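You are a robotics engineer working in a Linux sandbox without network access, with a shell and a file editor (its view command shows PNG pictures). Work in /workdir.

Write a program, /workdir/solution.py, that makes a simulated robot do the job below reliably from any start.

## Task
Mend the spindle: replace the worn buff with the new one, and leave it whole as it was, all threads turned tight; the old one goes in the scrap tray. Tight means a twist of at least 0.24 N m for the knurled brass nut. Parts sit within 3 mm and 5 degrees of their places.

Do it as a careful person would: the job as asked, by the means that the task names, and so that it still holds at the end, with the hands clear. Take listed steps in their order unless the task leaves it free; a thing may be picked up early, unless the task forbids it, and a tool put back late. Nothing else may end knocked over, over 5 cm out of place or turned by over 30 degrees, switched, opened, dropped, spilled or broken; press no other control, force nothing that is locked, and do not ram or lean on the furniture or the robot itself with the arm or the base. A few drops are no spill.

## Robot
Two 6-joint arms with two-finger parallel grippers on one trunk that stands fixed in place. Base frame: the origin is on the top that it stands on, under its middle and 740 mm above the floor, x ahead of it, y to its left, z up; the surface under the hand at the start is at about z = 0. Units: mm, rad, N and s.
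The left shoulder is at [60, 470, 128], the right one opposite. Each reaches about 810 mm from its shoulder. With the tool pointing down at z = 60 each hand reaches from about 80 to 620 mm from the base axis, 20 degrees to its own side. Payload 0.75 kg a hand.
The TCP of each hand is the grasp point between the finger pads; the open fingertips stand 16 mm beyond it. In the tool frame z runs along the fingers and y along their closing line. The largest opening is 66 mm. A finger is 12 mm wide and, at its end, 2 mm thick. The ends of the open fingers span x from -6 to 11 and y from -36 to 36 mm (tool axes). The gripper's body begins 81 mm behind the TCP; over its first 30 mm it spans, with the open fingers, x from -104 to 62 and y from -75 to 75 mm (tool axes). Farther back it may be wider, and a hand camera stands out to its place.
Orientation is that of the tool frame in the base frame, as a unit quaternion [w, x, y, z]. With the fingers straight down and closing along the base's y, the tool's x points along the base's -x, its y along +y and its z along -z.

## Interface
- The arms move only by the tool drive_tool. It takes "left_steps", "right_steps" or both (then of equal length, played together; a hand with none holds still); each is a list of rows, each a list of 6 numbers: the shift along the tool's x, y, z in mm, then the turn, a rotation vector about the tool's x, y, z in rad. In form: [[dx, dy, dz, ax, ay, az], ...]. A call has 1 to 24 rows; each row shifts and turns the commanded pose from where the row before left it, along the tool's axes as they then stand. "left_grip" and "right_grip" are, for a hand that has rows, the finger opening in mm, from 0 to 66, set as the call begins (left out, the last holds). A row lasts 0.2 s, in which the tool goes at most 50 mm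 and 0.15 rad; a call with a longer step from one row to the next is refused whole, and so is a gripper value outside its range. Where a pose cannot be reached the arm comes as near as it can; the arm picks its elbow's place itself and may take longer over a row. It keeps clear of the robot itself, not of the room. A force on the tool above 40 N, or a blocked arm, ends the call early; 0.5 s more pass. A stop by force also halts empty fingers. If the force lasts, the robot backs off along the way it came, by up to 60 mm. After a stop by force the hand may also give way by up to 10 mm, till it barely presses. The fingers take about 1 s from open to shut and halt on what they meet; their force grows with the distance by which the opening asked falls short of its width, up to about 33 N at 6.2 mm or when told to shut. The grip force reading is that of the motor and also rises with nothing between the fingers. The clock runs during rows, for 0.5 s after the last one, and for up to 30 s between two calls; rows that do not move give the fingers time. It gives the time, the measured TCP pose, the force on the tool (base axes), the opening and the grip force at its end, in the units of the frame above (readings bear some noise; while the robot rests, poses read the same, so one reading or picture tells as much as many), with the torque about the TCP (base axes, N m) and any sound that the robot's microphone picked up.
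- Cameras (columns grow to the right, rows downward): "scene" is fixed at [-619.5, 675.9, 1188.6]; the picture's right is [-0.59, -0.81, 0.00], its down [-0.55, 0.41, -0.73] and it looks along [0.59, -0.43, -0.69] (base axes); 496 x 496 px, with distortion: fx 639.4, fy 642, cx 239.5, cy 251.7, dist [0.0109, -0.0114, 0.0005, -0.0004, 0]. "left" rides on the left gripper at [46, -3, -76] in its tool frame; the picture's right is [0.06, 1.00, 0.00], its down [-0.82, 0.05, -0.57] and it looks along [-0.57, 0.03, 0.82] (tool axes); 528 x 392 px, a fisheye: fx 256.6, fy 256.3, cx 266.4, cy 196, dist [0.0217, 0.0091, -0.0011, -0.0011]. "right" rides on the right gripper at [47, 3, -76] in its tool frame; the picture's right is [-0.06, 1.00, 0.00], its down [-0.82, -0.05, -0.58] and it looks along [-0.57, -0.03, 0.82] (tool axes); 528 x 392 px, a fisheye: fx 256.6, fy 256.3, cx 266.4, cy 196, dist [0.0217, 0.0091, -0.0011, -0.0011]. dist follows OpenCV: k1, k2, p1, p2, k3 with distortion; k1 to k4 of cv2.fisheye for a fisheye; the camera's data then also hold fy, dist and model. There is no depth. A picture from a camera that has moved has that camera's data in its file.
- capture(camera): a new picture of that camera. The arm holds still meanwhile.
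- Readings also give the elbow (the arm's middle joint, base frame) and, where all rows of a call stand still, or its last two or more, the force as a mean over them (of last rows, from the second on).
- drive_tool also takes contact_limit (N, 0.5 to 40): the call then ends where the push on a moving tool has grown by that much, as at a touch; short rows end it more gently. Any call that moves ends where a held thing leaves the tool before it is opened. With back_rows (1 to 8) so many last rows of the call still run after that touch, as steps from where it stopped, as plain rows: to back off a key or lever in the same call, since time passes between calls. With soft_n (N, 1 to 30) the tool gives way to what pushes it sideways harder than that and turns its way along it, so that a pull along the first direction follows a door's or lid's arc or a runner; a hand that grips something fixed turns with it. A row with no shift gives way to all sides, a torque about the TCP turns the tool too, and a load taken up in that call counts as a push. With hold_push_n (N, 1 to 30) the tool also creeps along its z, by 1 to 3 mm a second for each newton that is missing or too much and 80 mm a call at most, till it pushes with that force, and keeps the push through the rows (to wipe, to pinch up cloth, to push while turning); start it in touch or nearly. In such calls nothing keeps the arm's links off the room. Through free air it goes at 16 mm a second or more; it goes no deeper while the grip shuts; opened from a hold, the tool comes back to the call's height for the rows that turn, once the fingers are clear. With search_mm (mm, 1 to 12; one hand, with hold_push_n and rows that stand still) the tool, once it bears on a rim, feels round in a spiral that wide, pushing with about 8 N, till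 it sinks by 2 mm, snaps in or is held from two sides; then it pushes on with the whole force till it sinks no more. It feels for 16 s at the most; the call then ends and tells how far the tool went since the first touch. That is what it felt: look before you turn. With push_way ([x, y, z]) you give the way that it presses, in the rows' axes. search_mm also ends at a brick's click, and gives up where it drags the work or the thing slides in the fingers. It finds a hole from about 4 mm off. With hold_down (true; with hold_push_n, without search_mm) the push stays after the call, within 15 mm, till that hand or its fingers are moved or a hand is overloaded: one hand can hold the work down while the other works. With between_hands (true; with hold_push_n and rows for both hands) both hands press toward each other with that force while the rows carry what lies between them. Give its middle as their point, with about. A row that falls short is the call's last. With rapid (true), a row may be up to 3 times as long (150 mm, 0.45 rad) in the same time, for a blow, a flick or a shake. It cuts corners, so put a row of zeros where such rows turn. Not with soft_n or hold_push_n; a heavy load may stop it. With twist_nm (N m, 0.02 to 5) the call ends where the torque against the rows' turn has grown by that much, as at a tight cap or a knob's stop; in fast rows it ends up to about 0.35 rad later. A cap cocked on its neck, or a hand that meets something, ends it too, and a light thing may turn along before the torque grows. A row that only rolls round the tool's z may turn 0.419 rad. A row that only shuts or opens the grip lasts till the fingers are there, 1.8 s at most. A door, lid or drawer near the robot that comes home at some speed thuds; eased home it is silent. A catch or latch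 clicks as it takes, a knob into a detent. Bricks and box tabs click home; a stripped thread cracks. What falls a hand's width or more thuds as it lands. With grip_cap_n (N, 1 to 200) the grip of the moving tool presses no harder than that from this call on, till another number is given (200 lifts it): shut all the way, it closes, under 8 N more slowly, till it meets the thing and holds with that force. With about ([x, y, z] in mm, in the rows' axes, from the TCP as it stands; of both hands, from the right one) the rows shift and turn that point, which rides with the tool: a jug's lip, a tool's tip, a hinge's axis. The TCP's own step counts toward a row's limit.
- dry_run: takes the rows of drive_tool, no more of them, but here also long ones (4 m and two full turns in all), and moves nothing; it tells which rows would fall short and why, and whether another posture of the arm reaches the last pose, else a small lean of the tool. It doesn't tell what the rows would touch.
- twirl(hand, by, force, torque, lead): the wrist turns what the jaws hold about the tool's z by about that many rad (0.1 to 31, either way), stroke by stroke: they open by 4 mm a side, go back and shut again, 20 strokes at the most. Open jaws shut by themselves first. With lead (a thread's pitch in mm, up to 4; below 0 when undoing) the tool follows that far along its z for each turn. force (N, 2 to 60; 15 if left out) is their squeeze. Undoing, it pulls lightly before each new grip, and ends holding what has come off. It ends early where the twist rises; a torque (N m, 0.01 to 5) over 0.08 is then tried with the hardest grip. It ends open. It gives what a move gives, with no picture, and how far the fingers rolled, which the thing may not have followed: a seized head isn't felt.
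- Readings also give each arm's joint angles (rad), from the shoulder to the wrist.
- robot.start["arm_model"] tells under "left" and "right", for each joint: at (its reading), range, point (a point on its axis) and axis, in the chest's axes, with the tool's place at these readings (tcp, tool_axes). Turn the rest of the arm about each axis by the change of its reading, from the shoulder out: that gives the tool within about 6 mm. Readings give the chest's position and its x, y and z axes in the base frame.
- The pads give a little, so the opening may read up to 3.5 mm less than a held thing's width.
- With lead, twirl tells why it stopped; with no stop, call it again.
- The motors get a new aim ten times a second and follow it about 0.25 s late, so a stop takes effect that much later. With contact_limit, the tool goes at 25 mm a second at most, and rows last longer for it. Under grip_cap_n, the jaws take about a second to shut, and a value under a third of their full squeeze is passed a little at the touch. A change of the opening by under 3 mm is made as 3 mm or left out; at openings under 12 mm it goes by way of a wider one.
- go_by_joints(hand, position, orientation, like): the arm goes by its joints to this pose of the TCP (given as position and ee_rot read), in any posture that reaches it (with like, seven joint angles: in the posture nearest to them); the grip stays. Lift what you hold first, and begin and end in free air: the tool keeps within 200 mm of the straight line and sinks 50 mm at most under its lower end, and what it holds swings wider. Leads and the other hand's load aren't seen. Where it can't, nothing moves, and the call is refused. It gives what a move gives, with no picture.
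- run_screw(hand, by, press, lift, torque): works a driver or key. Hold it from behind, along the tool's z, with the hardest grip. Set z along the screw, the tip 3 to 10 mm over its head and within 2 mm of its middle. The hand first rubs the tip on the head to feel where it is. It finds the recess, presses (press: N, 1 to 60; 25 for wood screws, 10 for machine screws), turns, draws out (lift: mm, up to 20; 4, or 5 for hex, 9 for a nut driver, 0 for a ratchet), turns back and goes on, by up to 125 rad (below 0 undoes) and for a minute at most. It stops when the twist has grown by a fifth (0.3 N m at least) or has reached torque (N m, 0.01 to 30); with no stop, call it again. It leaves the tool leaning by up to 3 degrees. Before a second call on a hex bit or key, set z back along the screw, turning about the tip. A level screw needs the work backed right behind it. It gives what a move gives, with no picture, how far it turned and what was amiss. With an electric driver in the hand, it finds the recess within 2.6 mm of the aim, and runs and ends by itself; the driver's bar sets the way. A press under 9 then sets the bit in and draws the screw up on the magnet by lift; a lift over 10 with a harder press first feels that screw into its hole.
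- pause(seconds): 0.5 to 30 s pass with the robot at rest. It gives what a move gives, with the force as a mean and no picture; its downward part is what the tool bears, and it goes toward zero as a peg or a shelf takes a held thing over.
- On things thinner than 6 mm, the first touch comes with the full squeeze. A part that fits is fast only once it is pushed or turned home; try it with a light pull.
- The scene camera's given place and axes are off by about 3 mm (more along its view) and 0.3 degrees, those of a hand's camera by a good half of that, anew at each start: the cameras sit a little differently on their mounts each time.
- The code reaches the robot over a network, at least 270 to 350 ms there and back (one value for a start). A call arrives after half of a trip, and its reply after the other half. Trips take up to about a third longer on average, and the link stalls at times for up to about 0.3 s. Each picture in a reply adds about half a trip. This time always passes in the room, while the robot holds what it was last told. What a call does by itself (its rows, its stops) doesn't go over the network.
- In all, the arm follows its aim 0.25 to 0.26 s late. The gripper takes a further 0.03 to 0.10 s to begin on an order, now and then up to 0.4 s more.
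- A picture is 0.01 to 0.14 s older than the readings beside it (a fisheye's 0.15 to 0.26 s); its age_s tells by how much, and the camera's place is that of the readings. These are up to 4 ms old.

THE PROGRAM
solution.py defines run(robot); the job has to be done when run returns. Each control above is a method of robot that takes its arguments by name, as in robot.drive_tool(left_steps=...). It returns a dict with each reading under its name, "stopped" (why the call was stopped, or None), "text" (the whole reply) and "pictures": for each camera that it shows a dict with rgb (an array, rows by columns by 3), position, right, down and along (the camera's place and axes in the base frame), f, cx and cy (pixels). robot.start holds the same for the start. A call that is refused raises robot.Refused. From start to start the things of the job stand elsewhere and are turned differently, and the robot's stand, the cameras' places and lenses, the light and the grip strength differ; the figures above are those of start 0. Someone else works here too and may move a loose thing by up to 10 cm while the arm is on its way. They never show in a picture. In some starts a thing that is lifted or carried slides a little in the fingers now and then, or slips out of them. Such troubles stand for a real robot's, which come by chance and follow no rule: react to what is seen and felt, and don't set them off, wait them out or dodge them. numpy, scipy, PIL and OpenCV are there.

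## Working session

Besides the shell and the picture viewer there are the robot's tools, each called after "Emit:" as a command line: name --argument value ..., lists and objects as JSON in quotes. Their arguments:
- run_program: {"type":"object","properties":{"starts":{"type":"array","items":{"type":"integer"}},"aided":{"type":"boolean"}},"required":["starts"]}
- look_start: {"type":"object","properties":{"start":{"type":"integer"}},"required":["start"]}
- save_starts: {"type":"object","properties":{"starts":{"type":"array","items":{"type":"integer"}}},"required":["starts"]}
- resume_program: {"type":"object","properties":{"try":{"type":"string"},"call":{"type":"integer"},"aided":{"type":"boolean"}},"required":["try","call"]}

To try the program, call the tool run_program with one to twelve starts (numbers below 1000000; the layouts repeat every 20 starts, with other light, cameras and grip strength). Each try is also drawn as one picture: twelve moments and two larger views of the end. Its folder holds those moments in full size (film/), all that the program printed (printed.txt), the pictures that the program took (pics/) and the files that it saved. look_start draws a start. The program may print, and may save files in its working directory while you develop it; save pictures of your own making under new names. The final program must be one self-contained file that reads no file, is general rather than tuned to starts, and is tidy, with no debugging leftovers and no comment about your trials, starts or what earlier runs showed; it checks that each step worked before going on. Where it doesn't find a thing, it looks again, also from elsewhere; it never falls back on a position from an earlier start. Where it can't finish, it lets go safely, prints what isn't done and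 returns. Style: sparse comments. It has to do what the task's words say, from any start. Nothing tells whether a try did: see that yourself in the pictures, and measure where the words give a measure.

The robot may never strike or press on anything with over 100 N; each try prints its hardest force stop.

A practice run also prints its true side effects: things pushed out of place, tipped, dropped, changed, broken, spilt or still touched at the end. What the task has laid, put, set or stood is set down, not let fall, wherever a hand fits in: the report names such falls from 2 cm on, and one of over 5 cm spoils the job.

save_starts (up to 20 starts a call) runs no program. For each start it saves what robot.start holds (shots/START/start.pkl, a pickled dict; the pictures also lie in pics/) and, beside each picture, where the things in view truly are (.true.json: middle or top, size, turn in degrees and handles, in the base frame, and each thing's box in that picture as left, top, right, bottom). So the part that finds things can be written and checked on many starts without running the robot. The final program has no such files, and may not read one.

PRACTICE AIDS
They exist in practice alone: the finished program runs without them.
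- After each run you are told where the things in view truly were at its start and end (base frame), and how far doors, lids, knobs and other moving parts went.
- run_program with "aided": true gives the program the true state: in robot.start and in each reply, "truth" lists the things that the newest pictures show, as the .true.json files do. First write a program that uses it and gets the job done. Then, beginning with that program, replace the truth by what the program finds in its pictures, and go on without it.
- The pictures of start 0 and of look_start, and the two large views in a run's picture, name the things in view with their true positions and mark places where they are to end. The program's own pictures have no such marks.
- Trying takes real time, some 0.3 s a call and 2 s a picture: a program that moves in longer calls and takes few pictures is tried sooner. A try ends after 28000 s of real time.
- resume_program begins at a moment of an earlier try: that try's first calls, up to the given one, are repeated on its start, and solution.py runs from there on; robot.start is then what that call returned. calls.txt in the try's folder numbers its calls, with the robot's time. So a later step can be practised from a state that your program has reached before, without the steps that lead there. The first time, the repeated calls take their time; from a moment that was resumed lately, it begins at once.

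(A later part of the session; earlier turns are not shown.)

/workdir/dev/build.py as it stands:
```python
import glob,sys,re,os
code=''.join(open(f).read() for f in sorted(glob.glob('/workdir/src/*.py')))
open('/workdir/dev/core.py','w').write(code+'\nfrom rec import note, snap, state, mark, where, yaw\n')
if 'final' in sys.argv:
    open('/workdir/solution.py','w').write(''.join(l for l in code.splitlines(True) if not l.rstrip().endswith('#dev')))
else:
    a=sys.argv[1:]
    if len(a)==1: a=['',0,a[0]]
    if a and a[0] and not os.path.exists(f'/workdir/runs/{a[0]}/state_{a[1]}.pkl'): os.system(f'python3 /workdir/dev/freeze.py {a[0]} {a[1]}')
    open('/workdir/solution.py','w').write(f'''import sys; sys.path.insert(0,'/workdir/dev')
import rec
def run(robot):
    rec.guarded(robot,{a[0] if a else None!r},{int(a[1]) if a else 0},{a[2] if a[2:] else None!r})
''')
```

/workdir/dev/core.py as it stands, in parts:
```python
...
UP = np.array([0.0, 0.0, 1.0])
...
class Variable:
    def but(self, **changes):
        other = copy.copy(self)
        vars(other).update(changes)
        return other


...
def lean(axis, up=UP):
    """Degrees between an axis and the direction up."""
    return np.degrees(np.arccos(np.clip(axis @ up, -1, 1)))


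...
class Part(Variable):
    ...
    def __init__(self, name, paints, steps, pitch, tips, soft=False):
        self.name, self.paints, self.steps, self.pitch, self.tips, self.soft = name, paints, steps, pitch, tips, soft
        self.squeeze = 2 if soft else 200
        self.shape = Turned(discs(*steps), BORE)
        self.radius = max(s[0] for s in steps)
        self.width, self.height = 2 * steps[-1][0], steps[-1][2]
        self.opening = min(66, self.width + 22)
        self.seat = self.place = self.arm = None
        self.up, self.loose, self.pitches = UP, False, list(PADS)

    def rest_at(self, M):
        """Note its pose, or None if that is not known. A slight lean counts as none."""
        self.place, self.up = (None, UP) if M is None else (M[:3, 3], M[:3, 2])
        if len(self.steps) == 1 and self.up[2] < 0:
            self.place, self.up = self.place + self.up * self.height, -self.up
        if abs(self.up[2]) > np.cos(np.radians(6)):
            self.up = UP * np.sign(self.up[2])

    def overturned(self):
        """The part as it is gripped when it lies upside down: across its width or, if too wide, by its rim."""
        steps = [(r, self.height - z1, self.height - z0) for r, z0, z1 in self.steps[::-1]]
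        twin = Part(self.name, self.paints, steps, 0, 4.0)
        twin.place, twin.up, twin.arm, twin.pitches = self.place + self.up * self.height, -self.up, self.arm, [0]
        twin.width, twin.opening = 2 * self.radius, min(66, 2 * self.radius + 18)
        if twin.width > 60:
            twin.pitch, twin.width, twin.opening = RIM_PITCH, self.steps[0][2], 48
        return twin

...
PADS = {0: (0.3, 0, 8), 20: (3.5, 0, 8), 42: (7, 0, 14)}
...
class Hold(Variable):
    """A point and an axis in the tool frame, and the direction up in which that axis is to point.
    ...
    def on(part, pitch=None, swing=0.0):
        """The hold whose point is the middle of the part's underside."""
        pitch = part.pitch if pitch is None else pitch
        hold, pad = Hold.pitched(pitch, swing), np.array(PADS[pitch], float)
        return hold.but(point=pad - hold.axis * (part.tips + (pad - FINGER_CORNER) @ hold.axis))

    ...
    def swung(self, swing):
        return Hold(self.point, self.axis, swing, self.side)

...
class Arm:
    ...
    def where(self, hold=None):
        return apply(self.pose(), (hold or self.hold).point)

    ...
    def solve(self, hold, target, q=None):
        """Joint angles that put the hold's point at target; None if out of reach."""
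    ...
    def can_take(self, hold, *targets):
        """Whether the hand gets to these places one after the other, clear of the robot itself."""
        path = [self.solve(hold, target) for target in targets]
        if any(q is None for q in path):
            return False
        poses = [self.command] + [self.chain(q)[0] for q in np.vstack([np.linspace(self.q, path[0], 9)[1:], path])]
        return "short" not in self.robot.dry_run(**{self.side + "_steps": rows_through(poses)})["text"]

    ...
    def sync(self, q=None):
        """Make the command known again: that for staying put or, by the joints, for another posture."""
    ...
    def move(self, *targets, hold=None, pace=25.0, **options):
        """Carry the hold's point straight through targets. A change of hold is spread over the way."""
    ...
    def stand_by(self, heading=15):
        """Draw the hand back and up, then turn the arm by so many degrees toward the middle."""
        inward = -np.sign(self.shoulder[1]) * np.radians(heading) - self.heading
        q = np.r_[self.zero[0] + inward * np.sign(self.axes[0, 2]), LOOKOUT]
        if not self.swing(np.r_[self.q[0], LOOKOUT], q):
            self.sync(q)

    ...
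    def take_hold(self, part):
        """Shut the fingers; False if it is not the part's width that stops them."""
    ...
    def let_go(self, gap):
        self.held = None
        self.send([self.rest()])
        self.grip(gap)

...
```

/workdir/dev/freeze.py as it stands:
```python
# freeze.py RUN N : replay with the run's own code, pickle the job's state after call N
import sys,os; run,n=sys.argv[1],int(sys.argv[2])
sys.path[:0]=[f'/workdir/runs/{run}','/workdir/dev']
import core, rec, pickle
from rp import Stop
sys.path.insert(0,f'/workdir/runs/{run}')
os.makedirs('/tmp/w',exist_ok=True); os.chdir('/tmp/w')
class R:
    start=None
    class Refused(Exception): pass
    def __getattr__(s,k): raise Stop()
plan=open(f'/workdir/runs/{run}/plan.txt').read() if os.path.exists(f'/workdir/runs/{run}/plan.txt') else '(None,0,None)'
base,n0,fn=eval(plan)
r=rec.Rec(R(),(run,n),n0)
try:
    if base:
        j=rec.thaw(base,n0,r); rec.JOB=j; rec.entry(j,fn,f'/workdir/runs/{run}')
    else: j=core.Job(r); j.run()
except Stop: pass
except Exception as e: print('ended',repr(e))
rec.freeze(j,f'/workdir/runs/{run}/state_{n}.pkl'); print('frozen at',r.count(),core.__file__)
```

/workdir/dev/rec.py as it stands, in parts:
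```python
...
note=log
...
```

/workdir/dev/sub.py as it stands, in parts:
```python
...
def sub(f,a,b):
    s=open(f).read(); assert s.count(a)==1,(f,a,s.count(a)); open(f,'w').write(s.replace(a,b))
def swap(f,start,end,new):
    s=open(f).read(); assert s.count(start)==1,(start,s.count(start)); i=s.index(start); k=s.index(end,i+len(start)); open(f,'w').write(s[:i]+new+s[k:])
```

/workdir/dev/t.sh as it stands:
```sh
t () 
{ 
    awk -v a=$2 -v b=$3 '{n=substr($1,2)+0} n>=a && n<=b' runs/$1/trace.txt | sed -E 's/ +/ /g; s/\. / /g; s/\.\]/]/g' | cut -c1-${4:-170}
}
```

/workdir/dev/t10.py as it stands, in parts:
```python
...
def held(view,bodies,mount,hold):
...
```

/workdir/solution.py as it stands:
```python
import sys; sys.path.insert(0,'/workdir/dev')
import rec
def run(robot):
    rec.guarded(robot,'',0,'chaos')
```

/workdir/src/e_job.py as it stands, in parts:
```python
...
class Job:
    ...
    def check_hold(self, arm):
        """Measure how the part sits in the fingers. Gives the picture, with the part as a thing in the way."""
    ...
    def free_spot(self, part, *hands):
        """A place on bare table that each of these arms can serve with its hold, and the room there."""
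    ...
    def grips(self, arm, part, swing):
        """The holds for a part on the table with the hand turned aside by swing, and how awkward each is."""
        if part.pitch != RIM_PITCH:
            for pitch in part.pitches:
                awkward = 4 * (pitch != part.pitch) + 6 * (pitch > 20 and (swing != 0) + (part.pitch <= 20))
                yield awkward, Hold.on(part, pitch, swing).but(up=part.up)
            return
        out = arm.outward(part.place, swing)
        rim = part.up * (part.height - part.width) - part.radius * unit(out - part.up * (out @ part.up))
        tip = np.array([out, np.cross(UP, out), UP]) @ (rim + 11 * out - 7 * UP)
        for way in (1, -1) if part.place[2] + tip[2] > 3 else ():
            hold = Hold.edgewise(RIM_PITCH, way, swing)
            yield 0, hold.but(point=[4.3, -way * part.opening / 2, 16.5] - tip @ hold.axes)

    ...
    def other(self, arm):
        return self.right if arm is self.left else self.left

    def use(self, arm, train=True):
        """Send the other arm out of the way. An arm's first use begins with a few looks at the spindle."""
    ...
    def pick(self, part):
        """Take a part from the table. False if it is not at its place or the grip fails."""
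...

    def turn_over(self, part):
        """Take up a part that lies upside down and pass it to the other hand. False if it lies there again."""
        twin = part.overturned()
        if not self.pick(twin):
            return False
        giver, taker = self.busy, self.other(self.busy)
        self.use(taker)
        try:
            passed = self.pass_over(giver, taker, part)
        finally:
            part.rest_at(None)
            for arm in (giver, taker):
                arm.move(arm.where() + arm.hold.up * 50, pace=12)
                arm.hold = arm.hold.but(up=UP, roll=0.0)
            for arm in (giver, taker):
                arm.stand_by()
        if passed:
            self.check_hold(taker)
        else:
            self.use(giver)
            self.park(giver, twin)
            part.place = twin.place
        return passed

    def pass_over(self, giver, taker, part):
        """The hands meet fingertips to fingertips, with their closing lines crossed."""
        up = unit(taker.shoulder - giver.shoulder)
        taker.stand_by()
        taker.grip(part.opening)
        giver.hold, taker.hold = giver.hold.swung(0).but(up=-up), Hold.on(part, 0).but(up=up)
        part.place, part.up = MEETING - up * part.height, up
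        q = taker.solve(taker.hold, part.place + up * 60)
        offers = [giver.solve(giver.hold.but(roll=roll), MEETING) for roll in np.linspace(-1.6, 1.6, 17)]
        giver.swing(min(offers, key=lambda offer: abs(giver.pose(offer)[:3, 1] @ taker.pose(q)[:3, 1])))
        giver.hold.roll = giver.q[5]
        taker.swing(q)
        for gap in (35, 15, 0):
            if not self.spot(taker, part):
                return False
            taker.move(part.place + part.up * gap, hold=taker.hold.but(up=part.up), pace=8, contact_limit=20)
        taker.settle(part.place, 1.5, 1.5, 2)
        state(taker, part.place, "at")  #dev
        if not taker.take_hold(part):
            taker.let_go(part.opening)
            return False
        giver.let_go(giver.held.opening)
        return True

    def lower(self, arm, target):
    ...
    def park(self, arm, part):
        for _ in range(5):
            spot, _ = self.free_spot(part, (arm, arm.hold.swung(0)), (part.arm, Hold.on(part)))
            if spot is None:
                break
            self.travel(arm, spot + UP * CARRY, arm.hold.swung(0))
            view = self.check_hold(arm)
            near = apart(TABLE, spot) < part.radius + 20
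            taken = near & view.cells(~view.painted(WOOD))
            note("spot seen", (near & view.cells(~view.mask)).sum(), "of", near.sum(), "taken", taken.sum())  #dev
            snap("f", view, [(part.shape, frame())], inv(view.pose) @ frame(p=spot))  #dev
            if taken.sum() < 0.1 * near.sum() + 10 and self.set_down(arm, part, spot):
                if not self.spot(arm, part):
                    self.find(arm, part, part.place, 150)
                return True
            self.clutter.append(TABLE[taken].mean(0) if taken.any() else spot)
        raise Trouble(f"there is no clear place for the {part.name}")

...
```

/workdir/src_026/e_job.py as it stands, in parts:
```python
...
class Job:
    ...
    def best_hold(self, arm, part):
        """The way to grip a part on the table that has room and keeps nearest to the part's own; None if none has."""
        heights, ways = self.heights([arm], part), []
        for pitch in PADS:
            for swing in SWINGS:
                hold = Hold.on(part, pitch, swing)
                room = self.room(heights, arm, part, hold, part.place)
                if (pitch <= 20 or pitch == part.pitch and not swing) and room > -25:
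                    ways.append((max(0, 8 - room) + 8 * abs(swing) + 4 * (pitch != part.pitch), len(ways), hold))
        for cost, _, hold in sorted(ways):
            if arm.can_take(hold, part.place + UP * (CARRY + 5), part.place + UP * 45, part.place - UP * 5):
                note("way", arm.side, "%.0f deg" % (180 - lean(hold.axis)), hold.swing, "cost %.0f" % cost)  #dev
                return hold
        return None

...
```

```bash
cd /workdir; . dev/t.sh; tail -25 runs/037_start228/trace.txt | sed -E 's/ +/ /g' | cut -c1-200; echo ----; tail -22 runs/037_start221/trace.txt | sed -E 's/ +/ /g' | cut -c1-200; echo ----; tail -14 runs/037_start229/trace.txt | sed -E 's/ +/ /g' | cut -c1-200; cat dev/rec.py | head -150
```

```text
[195 367s] # dry_run None ["left hand would fall short: row 10, 11 (row 10: the arm would meet the robot's body; short by 41.0 mm and 0.017 rad; no clear posture reaches the last pose from here)"]
[196 367s] # dry_run None ["left hand would fall short: row 10, 11 (row 10: the arm would meet the robot's body; short by 36.0 mm and 0.017 rad; no clear posture reaches the last pose from here)"]
[199 383s] fallen 0.78/190 [372. 380. 25. 130.] 0.44/0.20 0.71/126 [383. 392. 19. 87.] 0.44/0.19 0.67/127 [406. 424. 9. 40.] 0.45/0.20
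[201 392s] # dry_run None ["left hand would fall short: row 11 (row 11: the arm would meet the robot's body; short by 43.0 mm and 0.017 rad; no clear posture reaches the last pose from here; it does w
[202 392s] # dry_run None ["left hand would fall short: row 10, 11 (row 10: the arm would meet the robot's body; short by 9.0 mm and 0.0 rad; no clear posture reaches the last pose from here; it does 
[203 392s] # dry_run None ["left hand would fall short: row 10, 11 (row 10: the arm would meet the robot's body; short by 39.0 mm and 0.017 rad; no clear posture reaches the last pose from here)"]
[204 392s] # dry_run None ["left hand would fall short: row 10, 11 (row 10: the arm would meet the robot's body; short by 35.0 mm and 0.017 rad; no clear posture reaches the last pose from here; it do
[205 392s] # dry_run None ["left hand would fall short: row 10, 11 (row 10: the arm would meet the robot's body; short by 41.0 mm and 0.017 rad; no clear posture reaches the last pose from here)"]
[206 392s] # dry_run None ["left hand would fall short: row 10, 11 (row 10: the arm would meet the robot's body; short by 17.0 mm and 0.0 rad; no clear posture reaches the last pose from here)"]
[207 392s] # dry_run None ["left hand would fall short: row 10, 11 (row 10: the arm would meet the robot's body; short by 39.0 mm and 0.017 rad; no clear posture reaches the last pose from here)"]
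[208 392s] # dry_run None ["left hand would fall short: row 10, 11 (row 10: the arm would meet the robot's body; short by 37.0 mm and 0.017 rad; no clear posture reaches the last pose from here)"]
[209 392s] # dry_run None ["left hand would fall short: row 10, 11 (row 10: the arm would meet the robot's body; short by 42.0 mm and 0.017 rad; no clear posture reaches the last pose from here)"]
[210 392s] # dry_run None ["left hand would fall short: row 10, 11 (row 10: the arm would meet the robot's body; short by 35.0 mm and 0.017 rad; no clear posture reaches the last pose from here)"]
[211 392s] # dry_run None ["left hand would fall short: row 10, 11 (row 10: the arm would meet the robot's body; short by 38.0 mm and 0.017 rad; no clear posture reaches the last pose from here)"]
[212 392s] # dry_run None ["left hand would fall short: row 10, 11 (row 10: the arm would meet the robot's body; short by 39.0 mm and 0.017 rad; no clear posture reaches the last pose from here)"]
[213 392s] # dry_run None ["left hand would fall short: row 10, 11 (row 10: the arm would meet the robot's body; short by 42.0 mm and 0.017 rad; no clear posture reaches the last pose from here)"]
[214 392s] # dry_run None ["left hand would fall short: row 10, 11 (row 10: the arm would meet the robot's body; short by 36.0 mm and 0.017 rad; no clear posture reaches the last pose from here)"]
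[217 406s] fallen
[219 411s] fallen 0.75/150 [420. 430. 7. 42.] 0.05/0.22 0.68/127 [378. 400. 17. 89.] 0.41/0.14 0.63/127 [375. 401. 19. 88.] 0.42/0.19
[221 417s] fallen 0.78/189 [371. 379. 27. 131.] 0.44/0.20 0.69/146 [430. 467. 8. 34.] 0.24/0.14 0.69/126 [378. 399. 18. 90.] 0.45/0.21
[223 423s] fallen 0.70/160 [329. 359. 8. 47.] 0.00/0.00
[225 428s] fallen
[227 432s] fallen
[227 432s] FAILED the nut was not found [('finish', 1068), ('bring', 1086), ('recover', 1129), ('find', 1213)] [('nut', [([176, 414, 8], 0)])]
[228 432s] END
----
[144 284s] fallen 0.81/135 [ 57. 364. 15. 91.] 0.94/0.00 0.63/154 [ 48. 344. 24. 142.] 0.55/0.16
[147 293s] # dry_run None ["left hand would fall short: row 10, 11 (row 10: the arm would meet the robot's body; short by 41.0 mm and 0.0 rad; no clear posture reaches the last pose from here; it does
[148 293s] # dry_run None ["left hand would fall short: row 10, 11 (row 10: the arm would meet the robot's body; short by 28.0 mm and 0.0 rad; no clear posture reaches the last pose from here)"]
[149 293s] # dry_run None ["left hand would fall short: row 10, 11 (row 10: the arm would meet the robot's body; short by 41.0 mm and 0.0 rad; no clear posture reaches the last pose from here; it does
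[150 293s] # dry_run None ["left hand would fall short: row 10, 11 (row 10: the arm would meet the robot's body; short by 42.0 mm and 0.0 rad; no clear posture reaches the last pose from here)"]
[151 293s] # dry_run None ["left hand would fall short: row 10, 11 (row 10: the arm would meet the robot's body; short by 21.0 mm and 0.0 rad; no clear posture reaches the last pose from here)"]
[152 293s] # dry_run None ["left hand would fall short: row 10, 11 (row 10: the arm would meet the robot's body; short by 44.0 mm and 0.0 rad; no clear posture reaches the last pose from here)"]
[153 293s] # dry_run None ["left hand would fall short: row 10, 11 (row 10: the arm would meet the robot's body; short by 41.0 mm and 0.0 rad; no clear posture reaches the last pose from here)"]
[154 293s] # dry_run None ["left hand would fall short: row 10, 11 (row 10: the arm would meet the robot's body; short by 42.0 mm and 0.0 rad; no clear posture reaches the last pose from here)"]
[155 293s] # dry_run None ["left hand would fall short: row 10, 11 (row 10: the arm would meet the robot's body; short by 38.0 mm and 0.0 rad; no clear posture reaches the last pose from here)"]
[156 293s] # dry_run None ["left hand would fall short: row 10, 11 (row 10: the arm would meet the robot's body; short by 43.0 mm and 0.0 rad; no clear posture reaches the last pose from here)"]
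[157 293s] # dry_run None ["left hand would fall short: row 10, 11 (row 10: the arm would meet the robot's body; short by 42.0 mm and 0.0 rad; no clear posture reaches the last pose from here)"]
[158 293s] # dry_run None ["left hand would fall short: row 10, 11 (row 10: the arm would meet the robot's body; short by 42.0 mm and 0.0 rad; no clear posture reaches the last pose from here)"]
[159 293s] # dry_run None ["left hand would fall short: row 10, 11 (row 10: the arm would meet the robot's body; short by 39.0 mm and 0.0 rad; no clear posture reaches the last pose from here)"]
[160 293s] # dry_run None ["left hand would fall short: row 10, 11 (row 10: the arm would meet the robot's body; short by 44.0 mm and 0.0 rad; no clear posture reaches the last pose from here)"]
[163 306s] fallen 0.62/148 [423. 214. 11. 46.] 0.05/0.09
[165 311s] fallen
[167 317s] fallen 0.72/164 [405. 260. 19. 95.] 0.01/0.04
[169 323s] fallen
[171 327s] fallen
[171 327s] FAILED the nut was not found [('finish', 1068), ('bring', 1086), ('recover', 1129), ('find', 1213)] [('nut', [([42, 349, 17], 90)])]
[172 327s] END
----
[411 811s] # dry_run None ["left hand would fall short: row 11 (row 11: the arm would meet the robot's body; short by 46.0 mm and 0.0 rad; no clear posture reaches the last pose from here; it does wit
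[415 824s] fallen
[417 828s] fallen
[419 832s] fallen
[421 836s] fallen
[424 843s] fallen
[426 846s] fallen
[428 850s] fallen
[430 854s] fallen
[432 857s] fallen
[434 861s] fallen
[436 865s] fallen
[436 865s] FAILED the spacer was not found [('finish', 1068), ('bring', 1086), ('recover', 1129), ('find', 1213)] [('spacer', [])]
[437 865s] END
"""dev-only recorder: wraps the robot, logs calls, saves fit overlays and states"""
import pickle, numpy as np, cv2, os, time, shutil, io
np.set_printoptions(suppress=True,precision=2,linewidth=220)
class Rec:
    def __init__(s,robot,replay=None,first=0):
        s.old=[]; s.first=first
        s._r=robot; s.start=robot.start
        if replay:
            s.start,old=pickle.load(open(f'/workdir/runs/{replay[0]}/calls.pkl','rb')); s.old=old[:replay[1]-first]
        s.Refused=robot.Refused; s.calls=[]; s.f=open('trace.txt','w'); s.truth=s.start.get('truth'); s.clock=0
        global REC; REC=s
    def count(s): return s.first+len(s.calls)
    def __getattr__(s,name):
        def f(**k):
            try:
                if len(s.calls)<len(s.old):
                    n,_,r=s.old[len(s.calls)]
                    assert n==name,('replay differs',len(s.calls),n,name)
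                    if isinstance(r,str): raise s.Refused(r)
                else: r=getattr(s._r,name)(**k)
            except s.Refused as e:
                s.calls.append((name,k,e)); log('REFUSED',name,e); raise
            s.calls.append((name,k,r))
            if r.get('truth') and name=='capture':
                s.truth=r['truth']
                with open('truth.txt','a') as g: print(s.count(),'; '.join('%s %s t%s'%(t['name'].split()[-1] if 'worn' not in t['name'] else 'worn',[int(c) for c in t['centre']],t['tilt']) for t in s.truth if 'centre' in t),file=g)
            s.clock=r.get('clock',s.clock)
            extra=[l for l in r['text'].split('\n') if not l.startswith(('left_','right_','chest','clock','taken','stops so far','left joints allow','right joints allow','stopped in'))]
            if r.get('stopped') or extra and extra!=['every row is in reach']: log('  #',name,str(r.get('stopped'))[:90],str(extra)[:250])
            return r
        return f
    def save(s):
        s.f.flush(); pickle.dump((s.start,[(n,k,r if isinstance(r,dict) else str(r)) for n,k,r in s.calls]),open('calls.pkl','wb'))
REC=None; JOB=None
def log(*a):
    print(f'[{REC.count()} {REC.clock:.0f}s]',*a,file=REC.f); REC.f.flush()
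def overlay(view,bodies,M,sc=2,crop=True,col=None):
    P,uv,n=view.outline(M,bodies)
    im=cv2.resize(view.rgb[...,::-1],None,fx=sc,fy=sc,interpolation=cv2.INTER_CUBIC)
    if len(uv):
        miss,c=view.nearest_edges(uv,n,1.2)
        for p,ok in zip(uv,(np.abs(miss)<.9)&(c>4)):
            cv2.circle(im,tuple(int(v) for v in np.round((p+.5)*sc-.5)),1,(0,255,0) if ok else (255,0,255),-1)
        if crop:
            lo=np.maximum((uv.min(0)-25)*sc,0).astype(int); hi=((uv.max(0)+25)*sc).astype(int); im=im[lo[1]:hi[1],lo[0]:hi[0]]
    return im
def shot(tag,view,bodies,M,**k):
    os.makedirs('ov',exist_ok=True); cv2.imwrite(f'ov/{REC.count():04d}_{tag}.jpg',overlay(view,bodies,M,**k))
note=log
def snap(tag,view,bodies,M):
    if len(REC.calls)>=len(REC.old): shot(tag,view,bodies,M)
def state(a,s,tag=''):
    import core
    r=a.reply; k=a.side; M=a.pose(); o=a.outward(a.where()); B=np.array([o,np.cross(core.UP,o),core.UP])
    log(tag,B@(a.where()-s),'tilt',np.degrees(B@M[:3,:3]@a.hold.axis)[:2].round(1),'gap',r[k+'_finger_gap'],'F',(B@r.get(k+'_mean force',r[k+'_wrist_force'])).round(0),'M',B@r[k+'_moment'],'q6 %.2f'%a.q[5])
class P(pickle.Pickler):
    def persistent_id(s,o):
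        return 'robot' if isinstance(o,Rec) else None
    def reducer_override(s,o):
        if type(o).__name__=='View':
            return object.__new__,(type(o),),{k:v for k,v in vars(o).items() if k not in ('tones','floats','ridges','hues')}
        return NotImplemented
def freeze(job,path):
    with open(path,'wb') as f: P(f).dump(job)
def thaw(run,n,robot):
    class U(pickle.Unpickler):
        def persistent_load(s,i): return robot
    j=U(open(f'/workdir/runs/{run}/state_{n}.pkl','rb')).load()
    import core
    stack,new=core.make_parts(); fresh={p.name:p for p in stack+[new]}
    for p in j.parts:
        f=fresh[p.name]
        for k,v in vars(f).items():
            if k not in vars(p) or k=='shape': setattr(p,k,v)
    for a in j.arms:
        if not hasattr(a.hold,'up'): a.hold.up=core.UP
    for a in j.arms:
        a.clockwise=np.sign(a.axes[5]@a.tool[:3,2])
        if not hasattr(a.hold,"side"): a.hold.side=np.array([0,1.,0])
    return j
def mark(job,*a):
    log('==',*a)
    if len(REC.calls)>=len(REC.old): freeze(job,f'state_{REC.count()}.pkl')
def entry(job,fn,d='/workdir/dev'):
    if fn:
        g={}; exec(compile(open(d+'/exp.py').read(),'exp.py','exec'),g); g[fn](job)
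    else: job.finish()
def guarded(robot,base,n,fn):
    import traceback, core
    for f in ('core.py','exp.py'): shutil.copy('/workdir/dev/'+f,f)
    open('plan.txt','w').write(repr((base,n,fn)))
    robot=Rec(robot,None,n)
    try:
        if base: job=thaw(base,n,robot); entry(job,fn)
        elif fn: entry(core.Job(robot),fn)
        else: core.run(robot)
        log('END')
        if base: freeze(job,f'state_{robot.count()}.pkl')
    except Exception as e:
        log('FAILED',repr(e),[(f.name,f.lineno) for f in traceback.extract_tb(e.__traceback__)][1:]); print('FAILED',repr(e))
        try: robot.capture(camera='scene')
        except Exception: pass
    finally: robot.save()
def where(e):
    import traceback
    return [(f.name,f.lineno) for f in traceback.extract_tb(e.__traceback__)][1:]
def yaw():
    return [t['yaw'] for t in REC.truth or [] if 'nut' in t['name']]
```

```bash
cd /workdir; cat > dev/e1.py <<'EOF'
import sys; sys.path.insert(0,'dev')
from sub import *
sub(B,"twin.place, twin.up, twin.arm, twin.pitches = self.place + self.up * self.height, -self.up, self.arm, [0]",
      "twin.place, twin.up, twin.arm = self.place + self.up * self.height, -self.up, self.arm")
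sub(B,"self.up, self.loose, self.pitches = UP, False, list(PADS)","self.up, self.loose = UP, False")
sub(J,"for pitch in part.pitches:","for pitch in PADS:")
swap(J,"    def turn_over(self, part):","    def pass_over(self, giver, taker, part):",'''    def turn_over(self, part):
        """Take up a part that lies upside down and pass it to the other hand. False if it lies on the table again."""
        twin = part.overturned()
        if not self.pick(twin):
            return False
        giver, taker = self.busy, self.other(self.busy)
        part.rest_at(None)
        if lean(giver.hold.axis, -UP) < 12:
            self.use(taker)
            try:
                self.pass_over(giver, taker, part)
            finally:
                part.rest_at(None)
                for arm in (giver, taker):
                    arm.move(arm.where() + arm.hold.up * 50, pace=12)
                    arm.hold = arm.hold.but(up=UP, roll=0.0)
                for arm in (giver, taker):
                    arm.stand_by()
        if taker.held:
            self.check_hold(taker)
            return True
        twin.arm = giver
        self.use(giver)
        self.park(giver, twin)
        part.place = twin.place
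        return False

''')
sub(J,'''            if not self.spot(taker, part):
                return False
            taker.move(part.place + part.up * gap''','''            if not self.spot(taker, part):
                return
            taker.move(part.place + part.up * gap''')
sub(J,'''        if not taker.take_hold(part):
            taker.let_go(part.opening)
            return False
        giver.let_go(giver.held.opening)
        return True
''','''        if taker.take_hold(part):
            giver.let_go(giver.held.opening)
        else:
            taker.let_go(part.opening)
''')
sub(J,'''            spot, _ = self.free_spot(part, (arm, arm.hold.swung(0)), (part.arm, Hold.on(part)))
            if spot is None:
''','''            spots = (self.free_spot(part, (arm, arm.hold.swung(0)), (part.arm, Hold.on(part, pitch)))[0]
                     for pitch in (part.pitch, max(PADS)))
            spot = next((spot for spot in spots if spot is not None), None)
            if spot is None:
''')
EOF
cat dev/sub.py; python3 dev/e1.py && python3 dev/build.py 037_start234 82 && sed -n '/def turn_over/,/def lower/p' src/e_job.py
```

```text
A,B,C,D,J=['/workdir/src/'+n for n in ('a_base.py','b_things.py','c_vision.py','d_arm.py','e_job.py')]
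def sub(f,a,b):
    s=open(f).read(); assert s.count(a)==1,(f,a,s.count(a)); open(f,'w').write(s.replace(a,b))
def swap(f,start,end,new):
    s=open(f).read(); assert s.count(start)==1,(start,s.count(start)); i=s.index(start); k=s.index(end,i+len(start)); open(f,'w').write(s[:i]+new+s[k:])
    def turn_over(self, part):
        """Take up a part that lies upside down and pass it to the other hand. False if it lies on the table again."""
        twin = part.overturned()
        if not self.pick(twin):
            return False
        giver, taker = self.busy, self.other(self.busy)
        part.rest_at(None)
        if lean(giver.hold.axis, -UP) < 12:
            self.use(taker)
            try:
                self.pass_over(giver, taker, part)
            finally:
                part.rest_at(None)
                for arm in (giver, taker):
                    arm.move(arm.where() + arm.hold.up * 50, pace=12)
                    arm.hold = arm.hold.but(up=UP, roll=0.0)
                for arm in (giver, taker):
                    arm.stand_by()
        if taker.held:
            self.check_hold(taker)
            return True
        twin.arm = giver
        self.use(giver)
        self.park(giver, twin)
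        part.place = twin.place
        return False

    def pass_over(self, giver, taker, part):
        """The hands meet fingertips to fingertips, with their closing lines crossed."""
        up = unit(taker.shoulder - giver.shoulder)
        taker.stand_by()
        taker.grip(part.opening)
        giver.hold, taker.hold = giver.hold.swung(0).but(up=-up), Hold.on(part, 0).but(up=up)
        part.place, part.up = MEETING - up * part.height, up
        q = taker.solve(taker.hold, part.place + up * 60)
        offers = [giver.solve(giver.hold.but(roll=roll), MEETING) for roll in np.linspace(-1.6, 1.6, 17)]
        giver.swing(min(offers, key=lambda offer: abs(giver.pose(offer)[:3, 1] @ taker.pose(q)[:3, 1])))
        giver.hold.roll = giver.q[5]
        taker.swing(q)
        for gap in (35, 15, 0):
            if not self.spot(taker, part):
                return
            taker.move(part.place + part.up * gap, hold=taker.hold.but(up=part.up), pace=8, contact_limit=20)
        taker.settle(part.place, 1.5, 1.5, 2)
        state(taker, part.place, "at")  #dev
        if taker.take_hold(part):
            giver.let_go(giver.held.opening)
        else:
            taker.let_go(part.opening)

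    def lower(self, arm, target):
```

Emit:
resume_program --try "037_start234" --call 82 --aided true

```text
start 234: the program ran to its end; ended at 1320 s after 533 calls; force stops 0; side effects: none; picture: runs/038_start234/film.png
truly, at the start (base frame, mm): buff middle [156.0, 197.0, 16.0], turned 118.0 degrees; round horsehair brush middle [210.0, 50.0, 88.0], turned -90.0 degrees; felt burnisher middle [210.0, 50.0, 134.0], turned -90.0 degrees; clamping flange middle [210.0, 50.0, 155.0], turned -90.0 degrees; knurled brass nut middle [210.0, 50.0, 170.0], turned -90.0 degrees; worn buff middle [210.0, 50.0, 56.0], turned -90.0 degrees; scrap tray top [220.0, -280.0, 4.0], turned -90.0 degrees; scrap tray middle [220.0, -280.0, 18.0], turned -90.0 degrees; leaflet middle [520.0, 318.0, 133.0], turned -91.0 degrees
truly, at the end (base frame, mm): buff middle [210.0, 50.0, 56.0], turned 118.0 degrees; round horsehair brush middle [210.0, 50.0, 88.0], turned -94.0 degrees; felt burnisher middle [210.0, 50.0, 134.0], turned -95.0 degrees; clamping flange middle [210.0, 50.0, 155.0], turned -95.0 degrees; knurled brass nut middle [210.0, 50.0, 170.0], turned -171.0 degrees; worn buff middle [237.0, -283.0, 20.0], turned -115.0 degrees; scrap tray top [220.0, -280.0, 4.0], turned -90.0 degrees; leaflet middle [520.0, 318.0, 133.0], turned -91.0 degrees; scrap tray middle [220.0, -280.0, 18.0], turned -90.0 degrees
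the nut slipped away
```

```bash
cd /workdir; . dev/t.sh; t 038_start234 110 150 170; echo ...; tail -32 runs/038_start234/trace.txt | sed -E 's/ +/ /g' | cut -c1-170; grep -c slipped runs/038_start234/trace.txt
```

```text
[110 238s] confirm nut 0.82/124 [-0.26 -0.46 0.24] z 326.6 tilt 0.1
[112 241s] confirm nut 0.91/123 [ 0.36 -0.04 0.18] z 326.8 tilt 0.6
[114 245s] at [ 0.19 -0.63 -1.04] tilt [-54.4 -17.9] gap 58.1 F [-1 1 -1] M [-0.03 0 -0.09] q6 -0.01
[115 247s] grip nut 35.3 33.1
[124 273s] held nut 0.96/117 [ 1.81 -0.1 0.23] [0.14 0.52 0 ] gap 35.3
[124 273s] spot right [380 -85 0] room 25
[126 285s] held nut 0.96/116 [ 0.17 0.06 -0.26] [-0.49 0.31 0.01] gap 35.3
[126 285s] spot seen 185 of 185 taken 0
[128 290s] held nut 0.96/117 [ 0.09 -0.03 -0.06] [ 0.01 0.18 -0 ] gap 35.3
[129 294s] lowered [ 0.48 -0.47 -0.21] tilt [0.1 0.1] gap 35.3 F [ 1 -1 -2] M [ 0.03 -0.02 0.02] q6 0.00
[133 298s] confirm nut 0.89/124 [ 0.06 0.11 -0.57] z -0.8 tilt 0.1
[133 298s] spot left [255 205 0] room 23
[133 298s] spot right [225 -85 0] room 22
[133 298s] == flange park left
[139 314s] sight 0.82/560 [ 0.12 -0.27 0.12] q45 [0.03 1.18] 0
[141 317s] sight 0.87/550 [-0.01 -0.04 0.07] q45 [0.03 1.1 ] 0
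[142 320s] at [-0.47 -0.4 0.28] tilt [ 0.2 -0 ] gap 51.1 F [-3 -1 -1] M [ 0.04 -0.08 -0.04] q6 0.00
[143 322s] grip flange 27.1 32.6
[144 325s] lifted [ -0.03 -1.32 188.16] tilt [0.4 0.3] gap 27.1 F [ 1 -1 -2] M [0.02 0 0.02] q6 0.00
[145 325s] held flange 0.92/154 [ 0.34 0.01 -0.13] [ 0.12 0.09 -0.04] gap 27.1
[145 325s] spot left [255 205 0] room 23
[147 329s] held flange 0.89/164 [ 0.15 -0.07 2.26] [ 0.04 -3.93 -0.02] gap 26.9
[147 329s] spot seen 169 of 241 taken 0
[149 334s] held flange 0.87/164 [0 0.02 0.11] [-0.01 0.13 0 ] gap 26.9
[150 337s] lowered [-0.25 -0.5 0.33] tilt [-0 -0] gap 26.9 F [-0 -0 -1] M [-0.01 0.07 0.01] q6 0.00
...
[559 1180s] yaw [-166.0]
[564 1193s] stroke [ 1.75 0.67 170.37] tilt [-0.5 0. ] gap 33.1 F [-1. 0. 0.] M [ 0.04 -0.12 0.12] q6 -2.81
[566 1197s] on shaft nut 0.92/117 [ 0.21 -0.66 171.17] hand [ 0.07 0.41 -0.54] exp 171.3
[566 1197s] yaw [-122.0]
[568 1203s] stroke [ 1.29 0.47 169.44] tilt [-0.2 0.1] gap 32.6 F [-0. 0. 0.] M [ 0.1 -0.08 0.1 ] q6 -2.80
[570 1207s] on shaft nut 0.91/117 [ 0.21 -0.37 169.78] hand [ 0.17 -0.27 0.25] exp 169.8
[570 1207s] yaw [-78.0]
[572 1214s] stroke [ 1.82 0.29 168.93] tilt [-0.1 0. ] gap 32.6 F [1. 0. 0.] M [0.05 0.02 0.07] q6 -2.80
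[574 1218s] on shaft nut 0.86/117 [ -0.07 -0.49 168.02] hand [ 0.23 -1.25 0.89] exp 168.4
[574 1218s] yaw [-33.0]
[578 1229s] stroke [ -0.38 -0.13 166.09] tilt [ 0.1 -0.1] gap 32.6 F [-3. 0. 0.] M [-0.13 -0.18 0.11] q6 -2.82
[580 1233s] on shaft nut 0.93/117 [ 0.21 -0.61 166.48] hand [-0.09 -0.81 0.36] exp 166.7
[580 1233s] yaw [11.0]
[582 1240s] stroke [ 1.34 0.28 165.93] tilt [-0.2 -0. ] gap 32.6 F [-1. -0. -1.] M [ 0.07 -0.17 0.1 ] q6 -2.80
[584 1244s] on shaft nut 0.90/117 [ 0.17 -0.37 164.89] hand [ 0.36 -1.16 1.55] exp 165.1
[584 1244s] yaw [57.0]
[589 1263s] stroke [ 3.25 0.83 165.11] tilt [-0.9 0.1] gap 32.6 F [ 3. -1. -0.] M [-0.17 0.01 0.08] q6 -2.82
[591 1267s] on shaft nut 0.96/116 [ -0.02 -0.42 163.78] hand [ 0.77 -0.61 1.65] exp 163.6
[591 1267s] yaw [101.0]
[596 1284s] # drive_tool stopped in row 18 (left hand): the torque grew by the amount asked; the commanded pose is []
[597 1285s] stroke stopped in row 18 (left hand): the torque grew by the amount [ 0.18 0.38 162. ] tilt [-0.1 -0.3] gap 32.6 F [-5. 0. 0.] M [-0.01 -0.08 -0.03] q6 -2.01
[599 1289s] on shaft nut 0.87/117 [ -0. -0.27 162.27] hand [ 0.22 -1.05 1.85] exp 162.4
[599 1289s] yaw [-166.0]
[603 1298s] # drive_tool stopped in row 8 (left hand): the torque grew by the amount asked; the commanded pose is n []
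[604 1299s] firm stopped in row 8 (left hand): the torque grew by the amount [ 1.13 -0.68 163.85] tilt [-0.1 0.1] gap 32.6 F [-3. 0. -0.] M [-0.01 0.03 -0.01] q6 2.61
[606 1300s] on shaft nut 0.89/117 [ 0.09 -0.21 162.17] hand [-0.23 -1.33 1.81] exp 162.3
[606 1300s] yaw [-171.0]
[610 1308s] # drive_tool stopped in row 8 (left hand): the torque grew by the amount asked; the commanded pose is n []
[611 1309s] firm stopped in row 8 (left hand): the torque grew by the amount [ 0.93 -0.49 161.72] tilt [-0. 0.] gap 32.6 F [-2. -0. 0.] M [-0.04 -0.06 -0.04] q6 2.61
[613 1312s] on shaft nut 0.88/116 [ -0.47 0.43 162.71] hand [ 0.03 0.22 -0.1 ] exp 162.4
[613 1312s] yaw [-171.0]
[615 1320s] END
1
```

```bash
cd /workdir; for d in runs/036_* runs/026_* runs/038_*; do echo -n "$d: "; grep -a "\] yaw" $d/trace.txt | sed -E 's/.*yaw \[//; s/\.0\]//' | tail -12 | tr '\n' ' '; echo; done; . dev/t.sh; t 038_start234 535 560 170
```

```text
runs/036_start200: -180 -138 -101 -65 -26 16 61 -176 164 164 164 164 
runs/036_start201: 74 28 -134 -93 -53 -18 22 65 110 169 160 160 
runs/036_start203: 32 -12 141 -180 -141 -109 -66 -21 24 127 124 123 
runs/036_start205: 71 25 179 -142 -102 -67 -27 16 61 -179 172 172 
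runs/036_start206: 36 -9 144 -176 -138 -104 -63 -17 28 145 142 142 
runs/036_start208: 66 19 173 -147 -107 -74 -33 11 57 147 144 143 
runs/036_start210: -9 145 -150 -107 -63 -18 26 73 118 118 110 96 
runs/036_start211: 77 35 -172 -132 -92 -60 -19 25 69 -171 -180 179 
runs/036_start212: 67 20 175 -145 -105 -73 -32 13 57 158 155 154 
runs/036_start213: 76 35 -171 -131 -91 -55 -16 25 70 156 154 154 
runs/036_start215: 70 24 178 -142 -104 -70 -30 16 60 -180 177 177 
runs/036_start217: 63 17 172 -148 -110 -76 -36 9 55 172 160 159 
runs/026_start21: -90 -130 -168 155 117 74 28 
runs/026_start22: 70 24 178 -142 -102 -65 -27 14 59 122 117 116 
runs/026_start23: -90 -130 -170 150 112 75 32 
runs/026_start24: 38 -8 147 -173 -133 -98 -59 -16 28 147 142 142 
runs/026_start25: 70 26 178 -141 -102 -68 -29 14 60 -180 175 175 
runs/026_start27: 
runs/026_start28: 65 20 173 -148 -108 -74 -33 11 57 175 172 172 
runs/026_start30: 37 -8 145 -171 -126 -87 -52 -15 27 120 120 120 
runs/026_start31: 77 34 -172 -130 -90 -54 -17 25 70 174 172 170 
runs/026_start32: 66 22 175 -126 -78 -32 13 57 102 176 168 168 
runs/026_start33: 36 -10 144 -176 -137 -104 -64 -19 27 146 141 142 
runs/026_start34: 67 21 175 -142 -102 -68 -30 11 57 176 171 171 
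runs/038_start234: -166 -122 -78 -33 11 57 101 -166 -171 -171 
[536 1140s] at [ 0.66 0.4 -0.19] tilt [ 0.1 -0.3] gap 57.8 F [ 2 -1 0] M [ 0.03 -0.02 -0.08] q6 0.00
[537 1141s] grip nut 35.0 33.1
[539 1144s] held nut 0.90/113 [ 1.17 0.07 -0.52] [-0.02 0.55 0 ] gap 35.0
[542 1150s] held nut 0.93/112 [-0.3 -0.03 0.31] [ 0.09 -0.5 -0 ] gap 35.0
[542 1150s] sight 0.77/681 [ 0.16 -0.79 0.01] q45 [0.01 1.64] 0
[542 1150s] tip 0.75 [-0.03 -0.12 0 ] [ 0.07 -0.52 176.03]
[543 1154s] poise [0.44 0.04] 8.4 1.2
[544 1155s] poise [ 0.48 -2.65] 3.1 0.1
[545 1157s] poise [ 0.35 -1.63] 5.9 0.3
[546 1159s] poise [0.26 0.62] 5.7 0.3
[547 1161s] poise [-0.7 -0.7] 5.5 0.1
[548 1163s] poise [1.34 0.11] 5.7 0.4
[549 1165s] hover [-1.39 0.78 4.77] tilt [-0.8 -0.1] gap 35.0 F [-3 1 -2] M [ 0.06 -0.03 -0.01] q6 -0.00
[550 1167s] dip [-0.47 0.24 -3.17] tilt [ 0.2 -0.1] gap 35.0 F [-1 1 -4] M [ 0.1 -0.16 0.04] q6 -0.00
[555 1174s] on shaft nut 0.88/116 [ -0.05 0.25 172.9 ] hand [-0.61 -1.27 14.61] exp 172.0
[555 1174s] == tighten
[559 1180s] on shaft nut 0.93/116 [ 0.28 -0.38 172.61] hand [-0.53 -1.4 -0.34] exp 172.4
[559 1180s] yaw [-166.0]
```

```bash
cd /workdir; python3 dev/build.py 037_start227 586
```

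```text
(no output)
```

Emit:
resume_program --try "037_start227" --call 586 --aided true

```text
start 227: the program ran to its end; ended at 1645 s after 222 calls; force stops 0; side effects: none; picture: runs/039_start227/film.png
truly, at the start (base frame, mm): buff middle [335.0, 142.0, 16.0], turned -19.0 degrees; round horsehair brush middle [310.0, 0.0, 88.0], turned -90.0 degrees; felt burnisher middle [310.0, 0.0, 134.0], turned -90.0 degrees; clamping flange middle [310.0, 0.0, 155.0], turned -90.0 degrees; knurled brass nut middle [310.0, 0.0, 170.0], turned -90.0 degrees; worn buff middle [310.0, 0.0, 56.0], turned -90.0 degrees; scrap tray top [320.0, -330.0, 4.0], turned -90.0 degrees; scrap tray middle [320.0, -330.0, 18.0], turned -90.0 degrees; leaflet middle [555.0, 266.0, 133.0], turned -78.0 degrees
truly, at the end (base frame, mm): buff middle [310.0, 0.0, 56.0], turned -37.0 degrees; round horsehair brush middle [310.0, 0.0, 88.0], turned -82.0 degrees; felt burnisher middle [310.0, 0.0, 134.0], turned -84.0 degrees; clamping flange middle [310.0, 0.0, 155.0], turned 9.0 degrees; knurled brass nut middle [310.0, 0.0, 170.0], turned 172.0 degrees; worn buff middle [323.0, -331.0, 20.0], turned -136.0 degrees; scrap tray top [320.0, -330.0, 4.0], turned -90.0 degrees; scrap tray middle [320.0, -330.0, 18.0], turned -90.0 degrees; leaflet middle [555.0, 266.0, 133.0], turned -78.0 degrees
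```

```bash
cd /workdir; . dev/t.sh; t 039_start227 586 680 150 | grep -v "poise\|sight\|spot seen"
```

```text
[586 0s] == flange mount left
[587 0s] way left 42 deg 0.5 cost 20
[591 1176s] confirm flange 0.98/133 [0.78 0.76 0.16] z 0.7 tilt 3.5
[593 1178s] confirm flange 0.96/143 [0.74 1.06 0.22] z 0.9 tilt 3.7
[594 1182s] at [ 1.05 -0.81 0.73] tilt [-0.1 0.1] gap 66.0 F [-1 1 -0] M [-0.02 0.02 -0.03] q6 1.78
[595 1184s] grip flange 47.0 32.8
[597 1186s] held flange 0.98/143 [ 3.72 -0.01 -3.72] [ 0.34 -0.01 -0.3 ] gap 47.0
[597 1186s] spot left [235 165 0] room 23
[600 1194s] held flange 0.91/143 [-0.01 0.01 -0.01] [ 0.01 -0.04 -0.01] gap 47.0
[602 1200s] held flange 0.90/143 [-0.03 0.02 0.08] [-0.03 -0.05 0.02] gap 47.0
[603 1203s] lowered [ 0.39 -1.23 0.84] tilt [0.1 0 ] gap 47.0 F [ 1 0 -3] M [ 0.07 0.09 -0.02] q6 -0.06
[607 1208s] confirm flange 0.96/133 [ 1.1 -0.07 -0.81] z 0.0 tilt 0.1
[608 1208s] fallen 0.98/134 [235 164 14 180] 0.88/0.00
[609 1208s] way left 0 deg 0.0 cost 0
[614 1225s] fallen 0.94/137 [235 164 14 179] 0.95/0.00 0.93/136 [235 164 14 179] 0.94/0.00 0.93/136 [235 164 14 179] 0.94/0.00
[614 1225s] found flange [235.38 164.5 14.1 ] lean 180 off by [ 0.16 0.51 14.1 ]
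[615 1225s] way left 0 deg 0.0 cost 0
[619 1232s] confirm flange 0.92/136 [-0.01 -0.04 0.24] z 0.3 tilt 0.3
[621 1235s] confirm flange 0.92/134 [0.36 0.31 0.25] z 0.6 tilt 0.1
[622 1238s] at [ 0.82 0.74 -0.09] tilt [-0.2 -0.2] gap 66.0 F [-1 0 -1] M [-0.06 -0.06 0.01] q6 0.01
[623 1240s] grip flange 47.0 33.5
[625 1243s] held flange 0.86/124 [0.87 0.05 0.14] [ 0.04 -0.2 -0 ] gap 47.0
[633 1268s] confirm flange 0.26/219 [ 2.9 3.55 -0.16] z 329.8 tilt 0.5
[633 1268s] confirm flange 0.84/219 [ 0.03 2.16 -0.01] z 326.3 tilt 0.3
[635 1272s] confirm flange 0.79/217 [ 0.05 -0.56 0.08] z 326.3 tilt 0.1
[637 1275s] confirm flange 0.75/215 [0.05 0.07 0.21] z 326.6 tilt 0.1
[639 1280s] at [ 0.3 1.19 -0.92] tilt [-54.2 -18.5] gap 52.2 F [-2 0 -2] M [-0.02 -0.06 0.02] q6 -0.00
[640 1281s] grip flange 29.0 32.8
[649 1307s] held flange 0.83/168 [ 0.16 -0.04 -0.86] [-0.44 -0 0 ] gap 29.0
[649 1307s] spot right [ 375 -125 0] room 22
[651 1312s] held flange 0.87/168 [-0.01 -0.01 -0.01] [ 0.09 0.06 -0 ] gap 29.0
[653 1318s] held flange 0.89/168 [ 0.03 -0.02 -0 ] [-0.03 0.1 -0 ] gap 29.0
[654 1321s] lowered [-0.2 -2.16 2.97] tilt [-0.1 -0.1] gap 29.0 F [-2 -0 -1] M [-0.03 -0.04 0.03] q6 -0.00
[658 1326s] confirm flange 0.91/217 [ 1.23 0.9 -3.63] z -0.7 tilt 0.2
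[659 1326s] way right 20 deg 0.0 cost 0
[664 1337s] confirm flange 0.83/221 [-0.79 -0.98 -0.01] z -0.7 tilt 0.2
[666 1340s] confirm flange 0.80/212 [-0.16 -0.13 0.28] z -0.4 tilt 0.1
[668 1345s] at [-0.41 -0.46 -0.2 ] tilt [ 0.1 -0.1] gap 52.0 F [ 2 0 -1] M [ 0.01 0.01 -0.01] q6 0.00
[669 1347s] grip flange 29.0 33.0
[671 1350s] held flange 0.88/155 [-0.54 -0.08 0.07] [ 0.08 -0.2 -0.03] gap 29.0
[674 1356s] held flange 0.91/156 [ 0.06 0.02 -0.18] [-0.09 0.11 0.03] gap 29.0
[674 1356s] tip 0.70 [-0.2 0.34 0 ] [ -0.08 0.39 176.45]
```

```bash
cd /workdir; head -3 dev/exp.py; cat >> dev/exp.py <<'EOF'
def backpitch(j):
    import core
    a=j.left; a.sync(); a.stand_by(15)
    note('limits',a.limits)
    core.PADS[-20]=(3,0,10); core.PADS[-35]=(1,0,13)
    for pitch in (0,-20,-35):
        for bearing in (-100,-60,-25,10):
            out=[]
            for r in (70,90,110,130,150,170):
                p=a.shoulder*[1,1,0]+r*np.array([np.cos(np.radians(bearing)),np.sin(np.radians(bearing)),0])
                h=core.Hold.on(j.nut,pitch)
                s=[a.solve(h,p+core.UP*z) is not None for z in (192,120,45,-3)]
                ok=a.can_take(h,p+core.UP*(192 if s[0] else 120),p+core.UP*45,p-core.UP*3)
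                out.append('%d:%s%s'%(r,''.join('x.'[k] for k in s),'OK' if ok else '--'))
            note(pitch,bearing,*out)
EOF
python3 dev/build.py backpitch
```

```text
from core import *
from rec import note, state, snap, mark
def fresh(a):
```

Emit:
run_program --starts '[1]' --aided true

```text
start 1: the program ran to its end; ended at 34 s after 74 calls; force stops 0; side effects: none; picture: runs/040_start1/film.png
truly, at the start (base frame, mm): buff middle [123.0, 247.0, 16.0], turned -32.0 degrees; round horsehair brush middle [260.0, 0.0, 88.0], turned -90.0 degrees; felt burnisher middle [260.0, 0.0, 134.0], turned -90.0 degrees; clamping flange middle [260.0, 0.0, 155.0], turned -90.0 degrees; knurled brass nut middle [260.0, 0.0, 170.0], turned -90.0 degrees; worn buff middle [260.0, 0.0, 56.0], turned -90.0 degrees; scrap tray top [270.0, -330.0, 4.0], turned -90.0 degrees; scrap tray middle [270.0, -330.0, 18.0], turned -90.0 degrees; leaflet middle [518.0, 300.0, 133.0], turned -106.0 degrees
truly, at the end (base frame, mm): buff middle [123.0, 247.0, 16.0], turned -32.0 degrees; round horsehair brush middle [260.0, 0.0, 88.0], turned -90.0 degrees; felt burnisher middle [260.0, 0.0, 134.0], turned -90.0 degrees; clamping flange middle [260.0, 0.0, 155.0], turned -90.0 degrees; knurled brass nut middle [260.0, 0.0, 170.0], turned -90.0 degrees; worn buff middle [260.0, 0.0, 56.0], turned -90.0 degrees; scrap tray top [270.0, -330.0, 4.0], turned -90.0 degrees; leaflet middle [518.0, 300.0, 133.0], turned -106.0 degrees; scrap tray middle [270.0, -330.0, 18.0], turned -90.0 degrees
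```

```bash
cd /workdir; grep -v "#" runs/040_start1/trace.txt | cut -c1-200; grep "#" runs/040_start1/trace.txt | cut -c1-260 | sed -n '1p;8p;14p;20p;26p'
```

```text
[2 6s] limits [[-3.05  3.05]
 [-1.82  1.22]
 [ 0.03  3.11]
 [-3.05  3.05]
 [-1.83  2.2 ]
 [-3.05  3.05]]
[8 6s] 0 -100 70:....-- 90:....-- 110:....-- 130:....-- 150:....-- 170:....OK
[14 6s] 0 -60 70:....-- 90:....-- 110:....-- 130:....-- 150:....OK 170:....OK
[20 6s] 0 -25 70:....-- 90:....-- 110:....-- 130:....-- 150:....OK 170:....OK
[26 6s] 0 10 70:....-- 90:....-- 110:....-- 130:....-- 150:....OK 170:....OK
[32 6s] -20 -100 70:....-- 90:....-- 110:....-- 130:....OK 150:....OK 170:....OK
[38 6s] -20 -60 70:....-- 90:....-- 110:....-- 130:....OK 150:....OK 170:....OK
[44 6s] -20 -25 70:....-- 90:....-- 110:....-- 130:....OK 150:....OK 170:....OK
[50 6s] -20 10 70:....-- 90:....-- 110:....-- 130:....OK 150:....OK 170:....OK
[56 6s] -35 -100 70:....-- 90:....-- 110:....-- 130:....OK 150:....OK 170:....OK
[62 6s] -35 -60 70:....-- 90:....-- 110:....-- 130:....OK 150:....OK 170:....OK
[68 6s] -35 -25 70:....-- 90:....-- 110:....-- 130:....OK 150:....OK 170:....OK
[74 6s] -35 10 70:....-- 90:....-- 110:....-- 130:....OK 150:....OK 170:....OK
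[74 6s] END
[3 6s]   # dry_run None ["left hand would fall short: row 10, 11 (row 10: the arm would meet the robot's body; short by 57.0 mm and 0.0 rad; no clear posture reaches the last pose from here)"]
[11 6s]   # dry_run None ["left hand would fall short: row 10, 11 (row 10: the arm would meet the robot's body; short by 38.0 mm and 0.0 rad; no clear posture reaches the last pose from here)"]
[21 6s]   # dry_run None ["left hand would fall short: row 10, 11 (row 10: the arm would meet the robot's body; short by 55.0 mm and 0.0 rad; no clear posture reaches the last pose from here)"]
[29 6s]   # dry_run None ["left hand would fall short: row 10, 11 (row 10: the arm would meet the robot's body; short by 46.0 mm and 0.0 rad; no clear posture reaches the last pose from here; it does with the tool turned by [0.209, 0.14, 0.07] rad about the ba
[41 6s]   # dry_run None ["left hand would fall short: row 10, 11 (row 10: the arm would meet the robot's body; short by 41.0 mm and 0.0 rad; no clear posture reaches the last pose from here; it does with the tool turned by [-0.087, 0.244, 0.07] rad about the 
```

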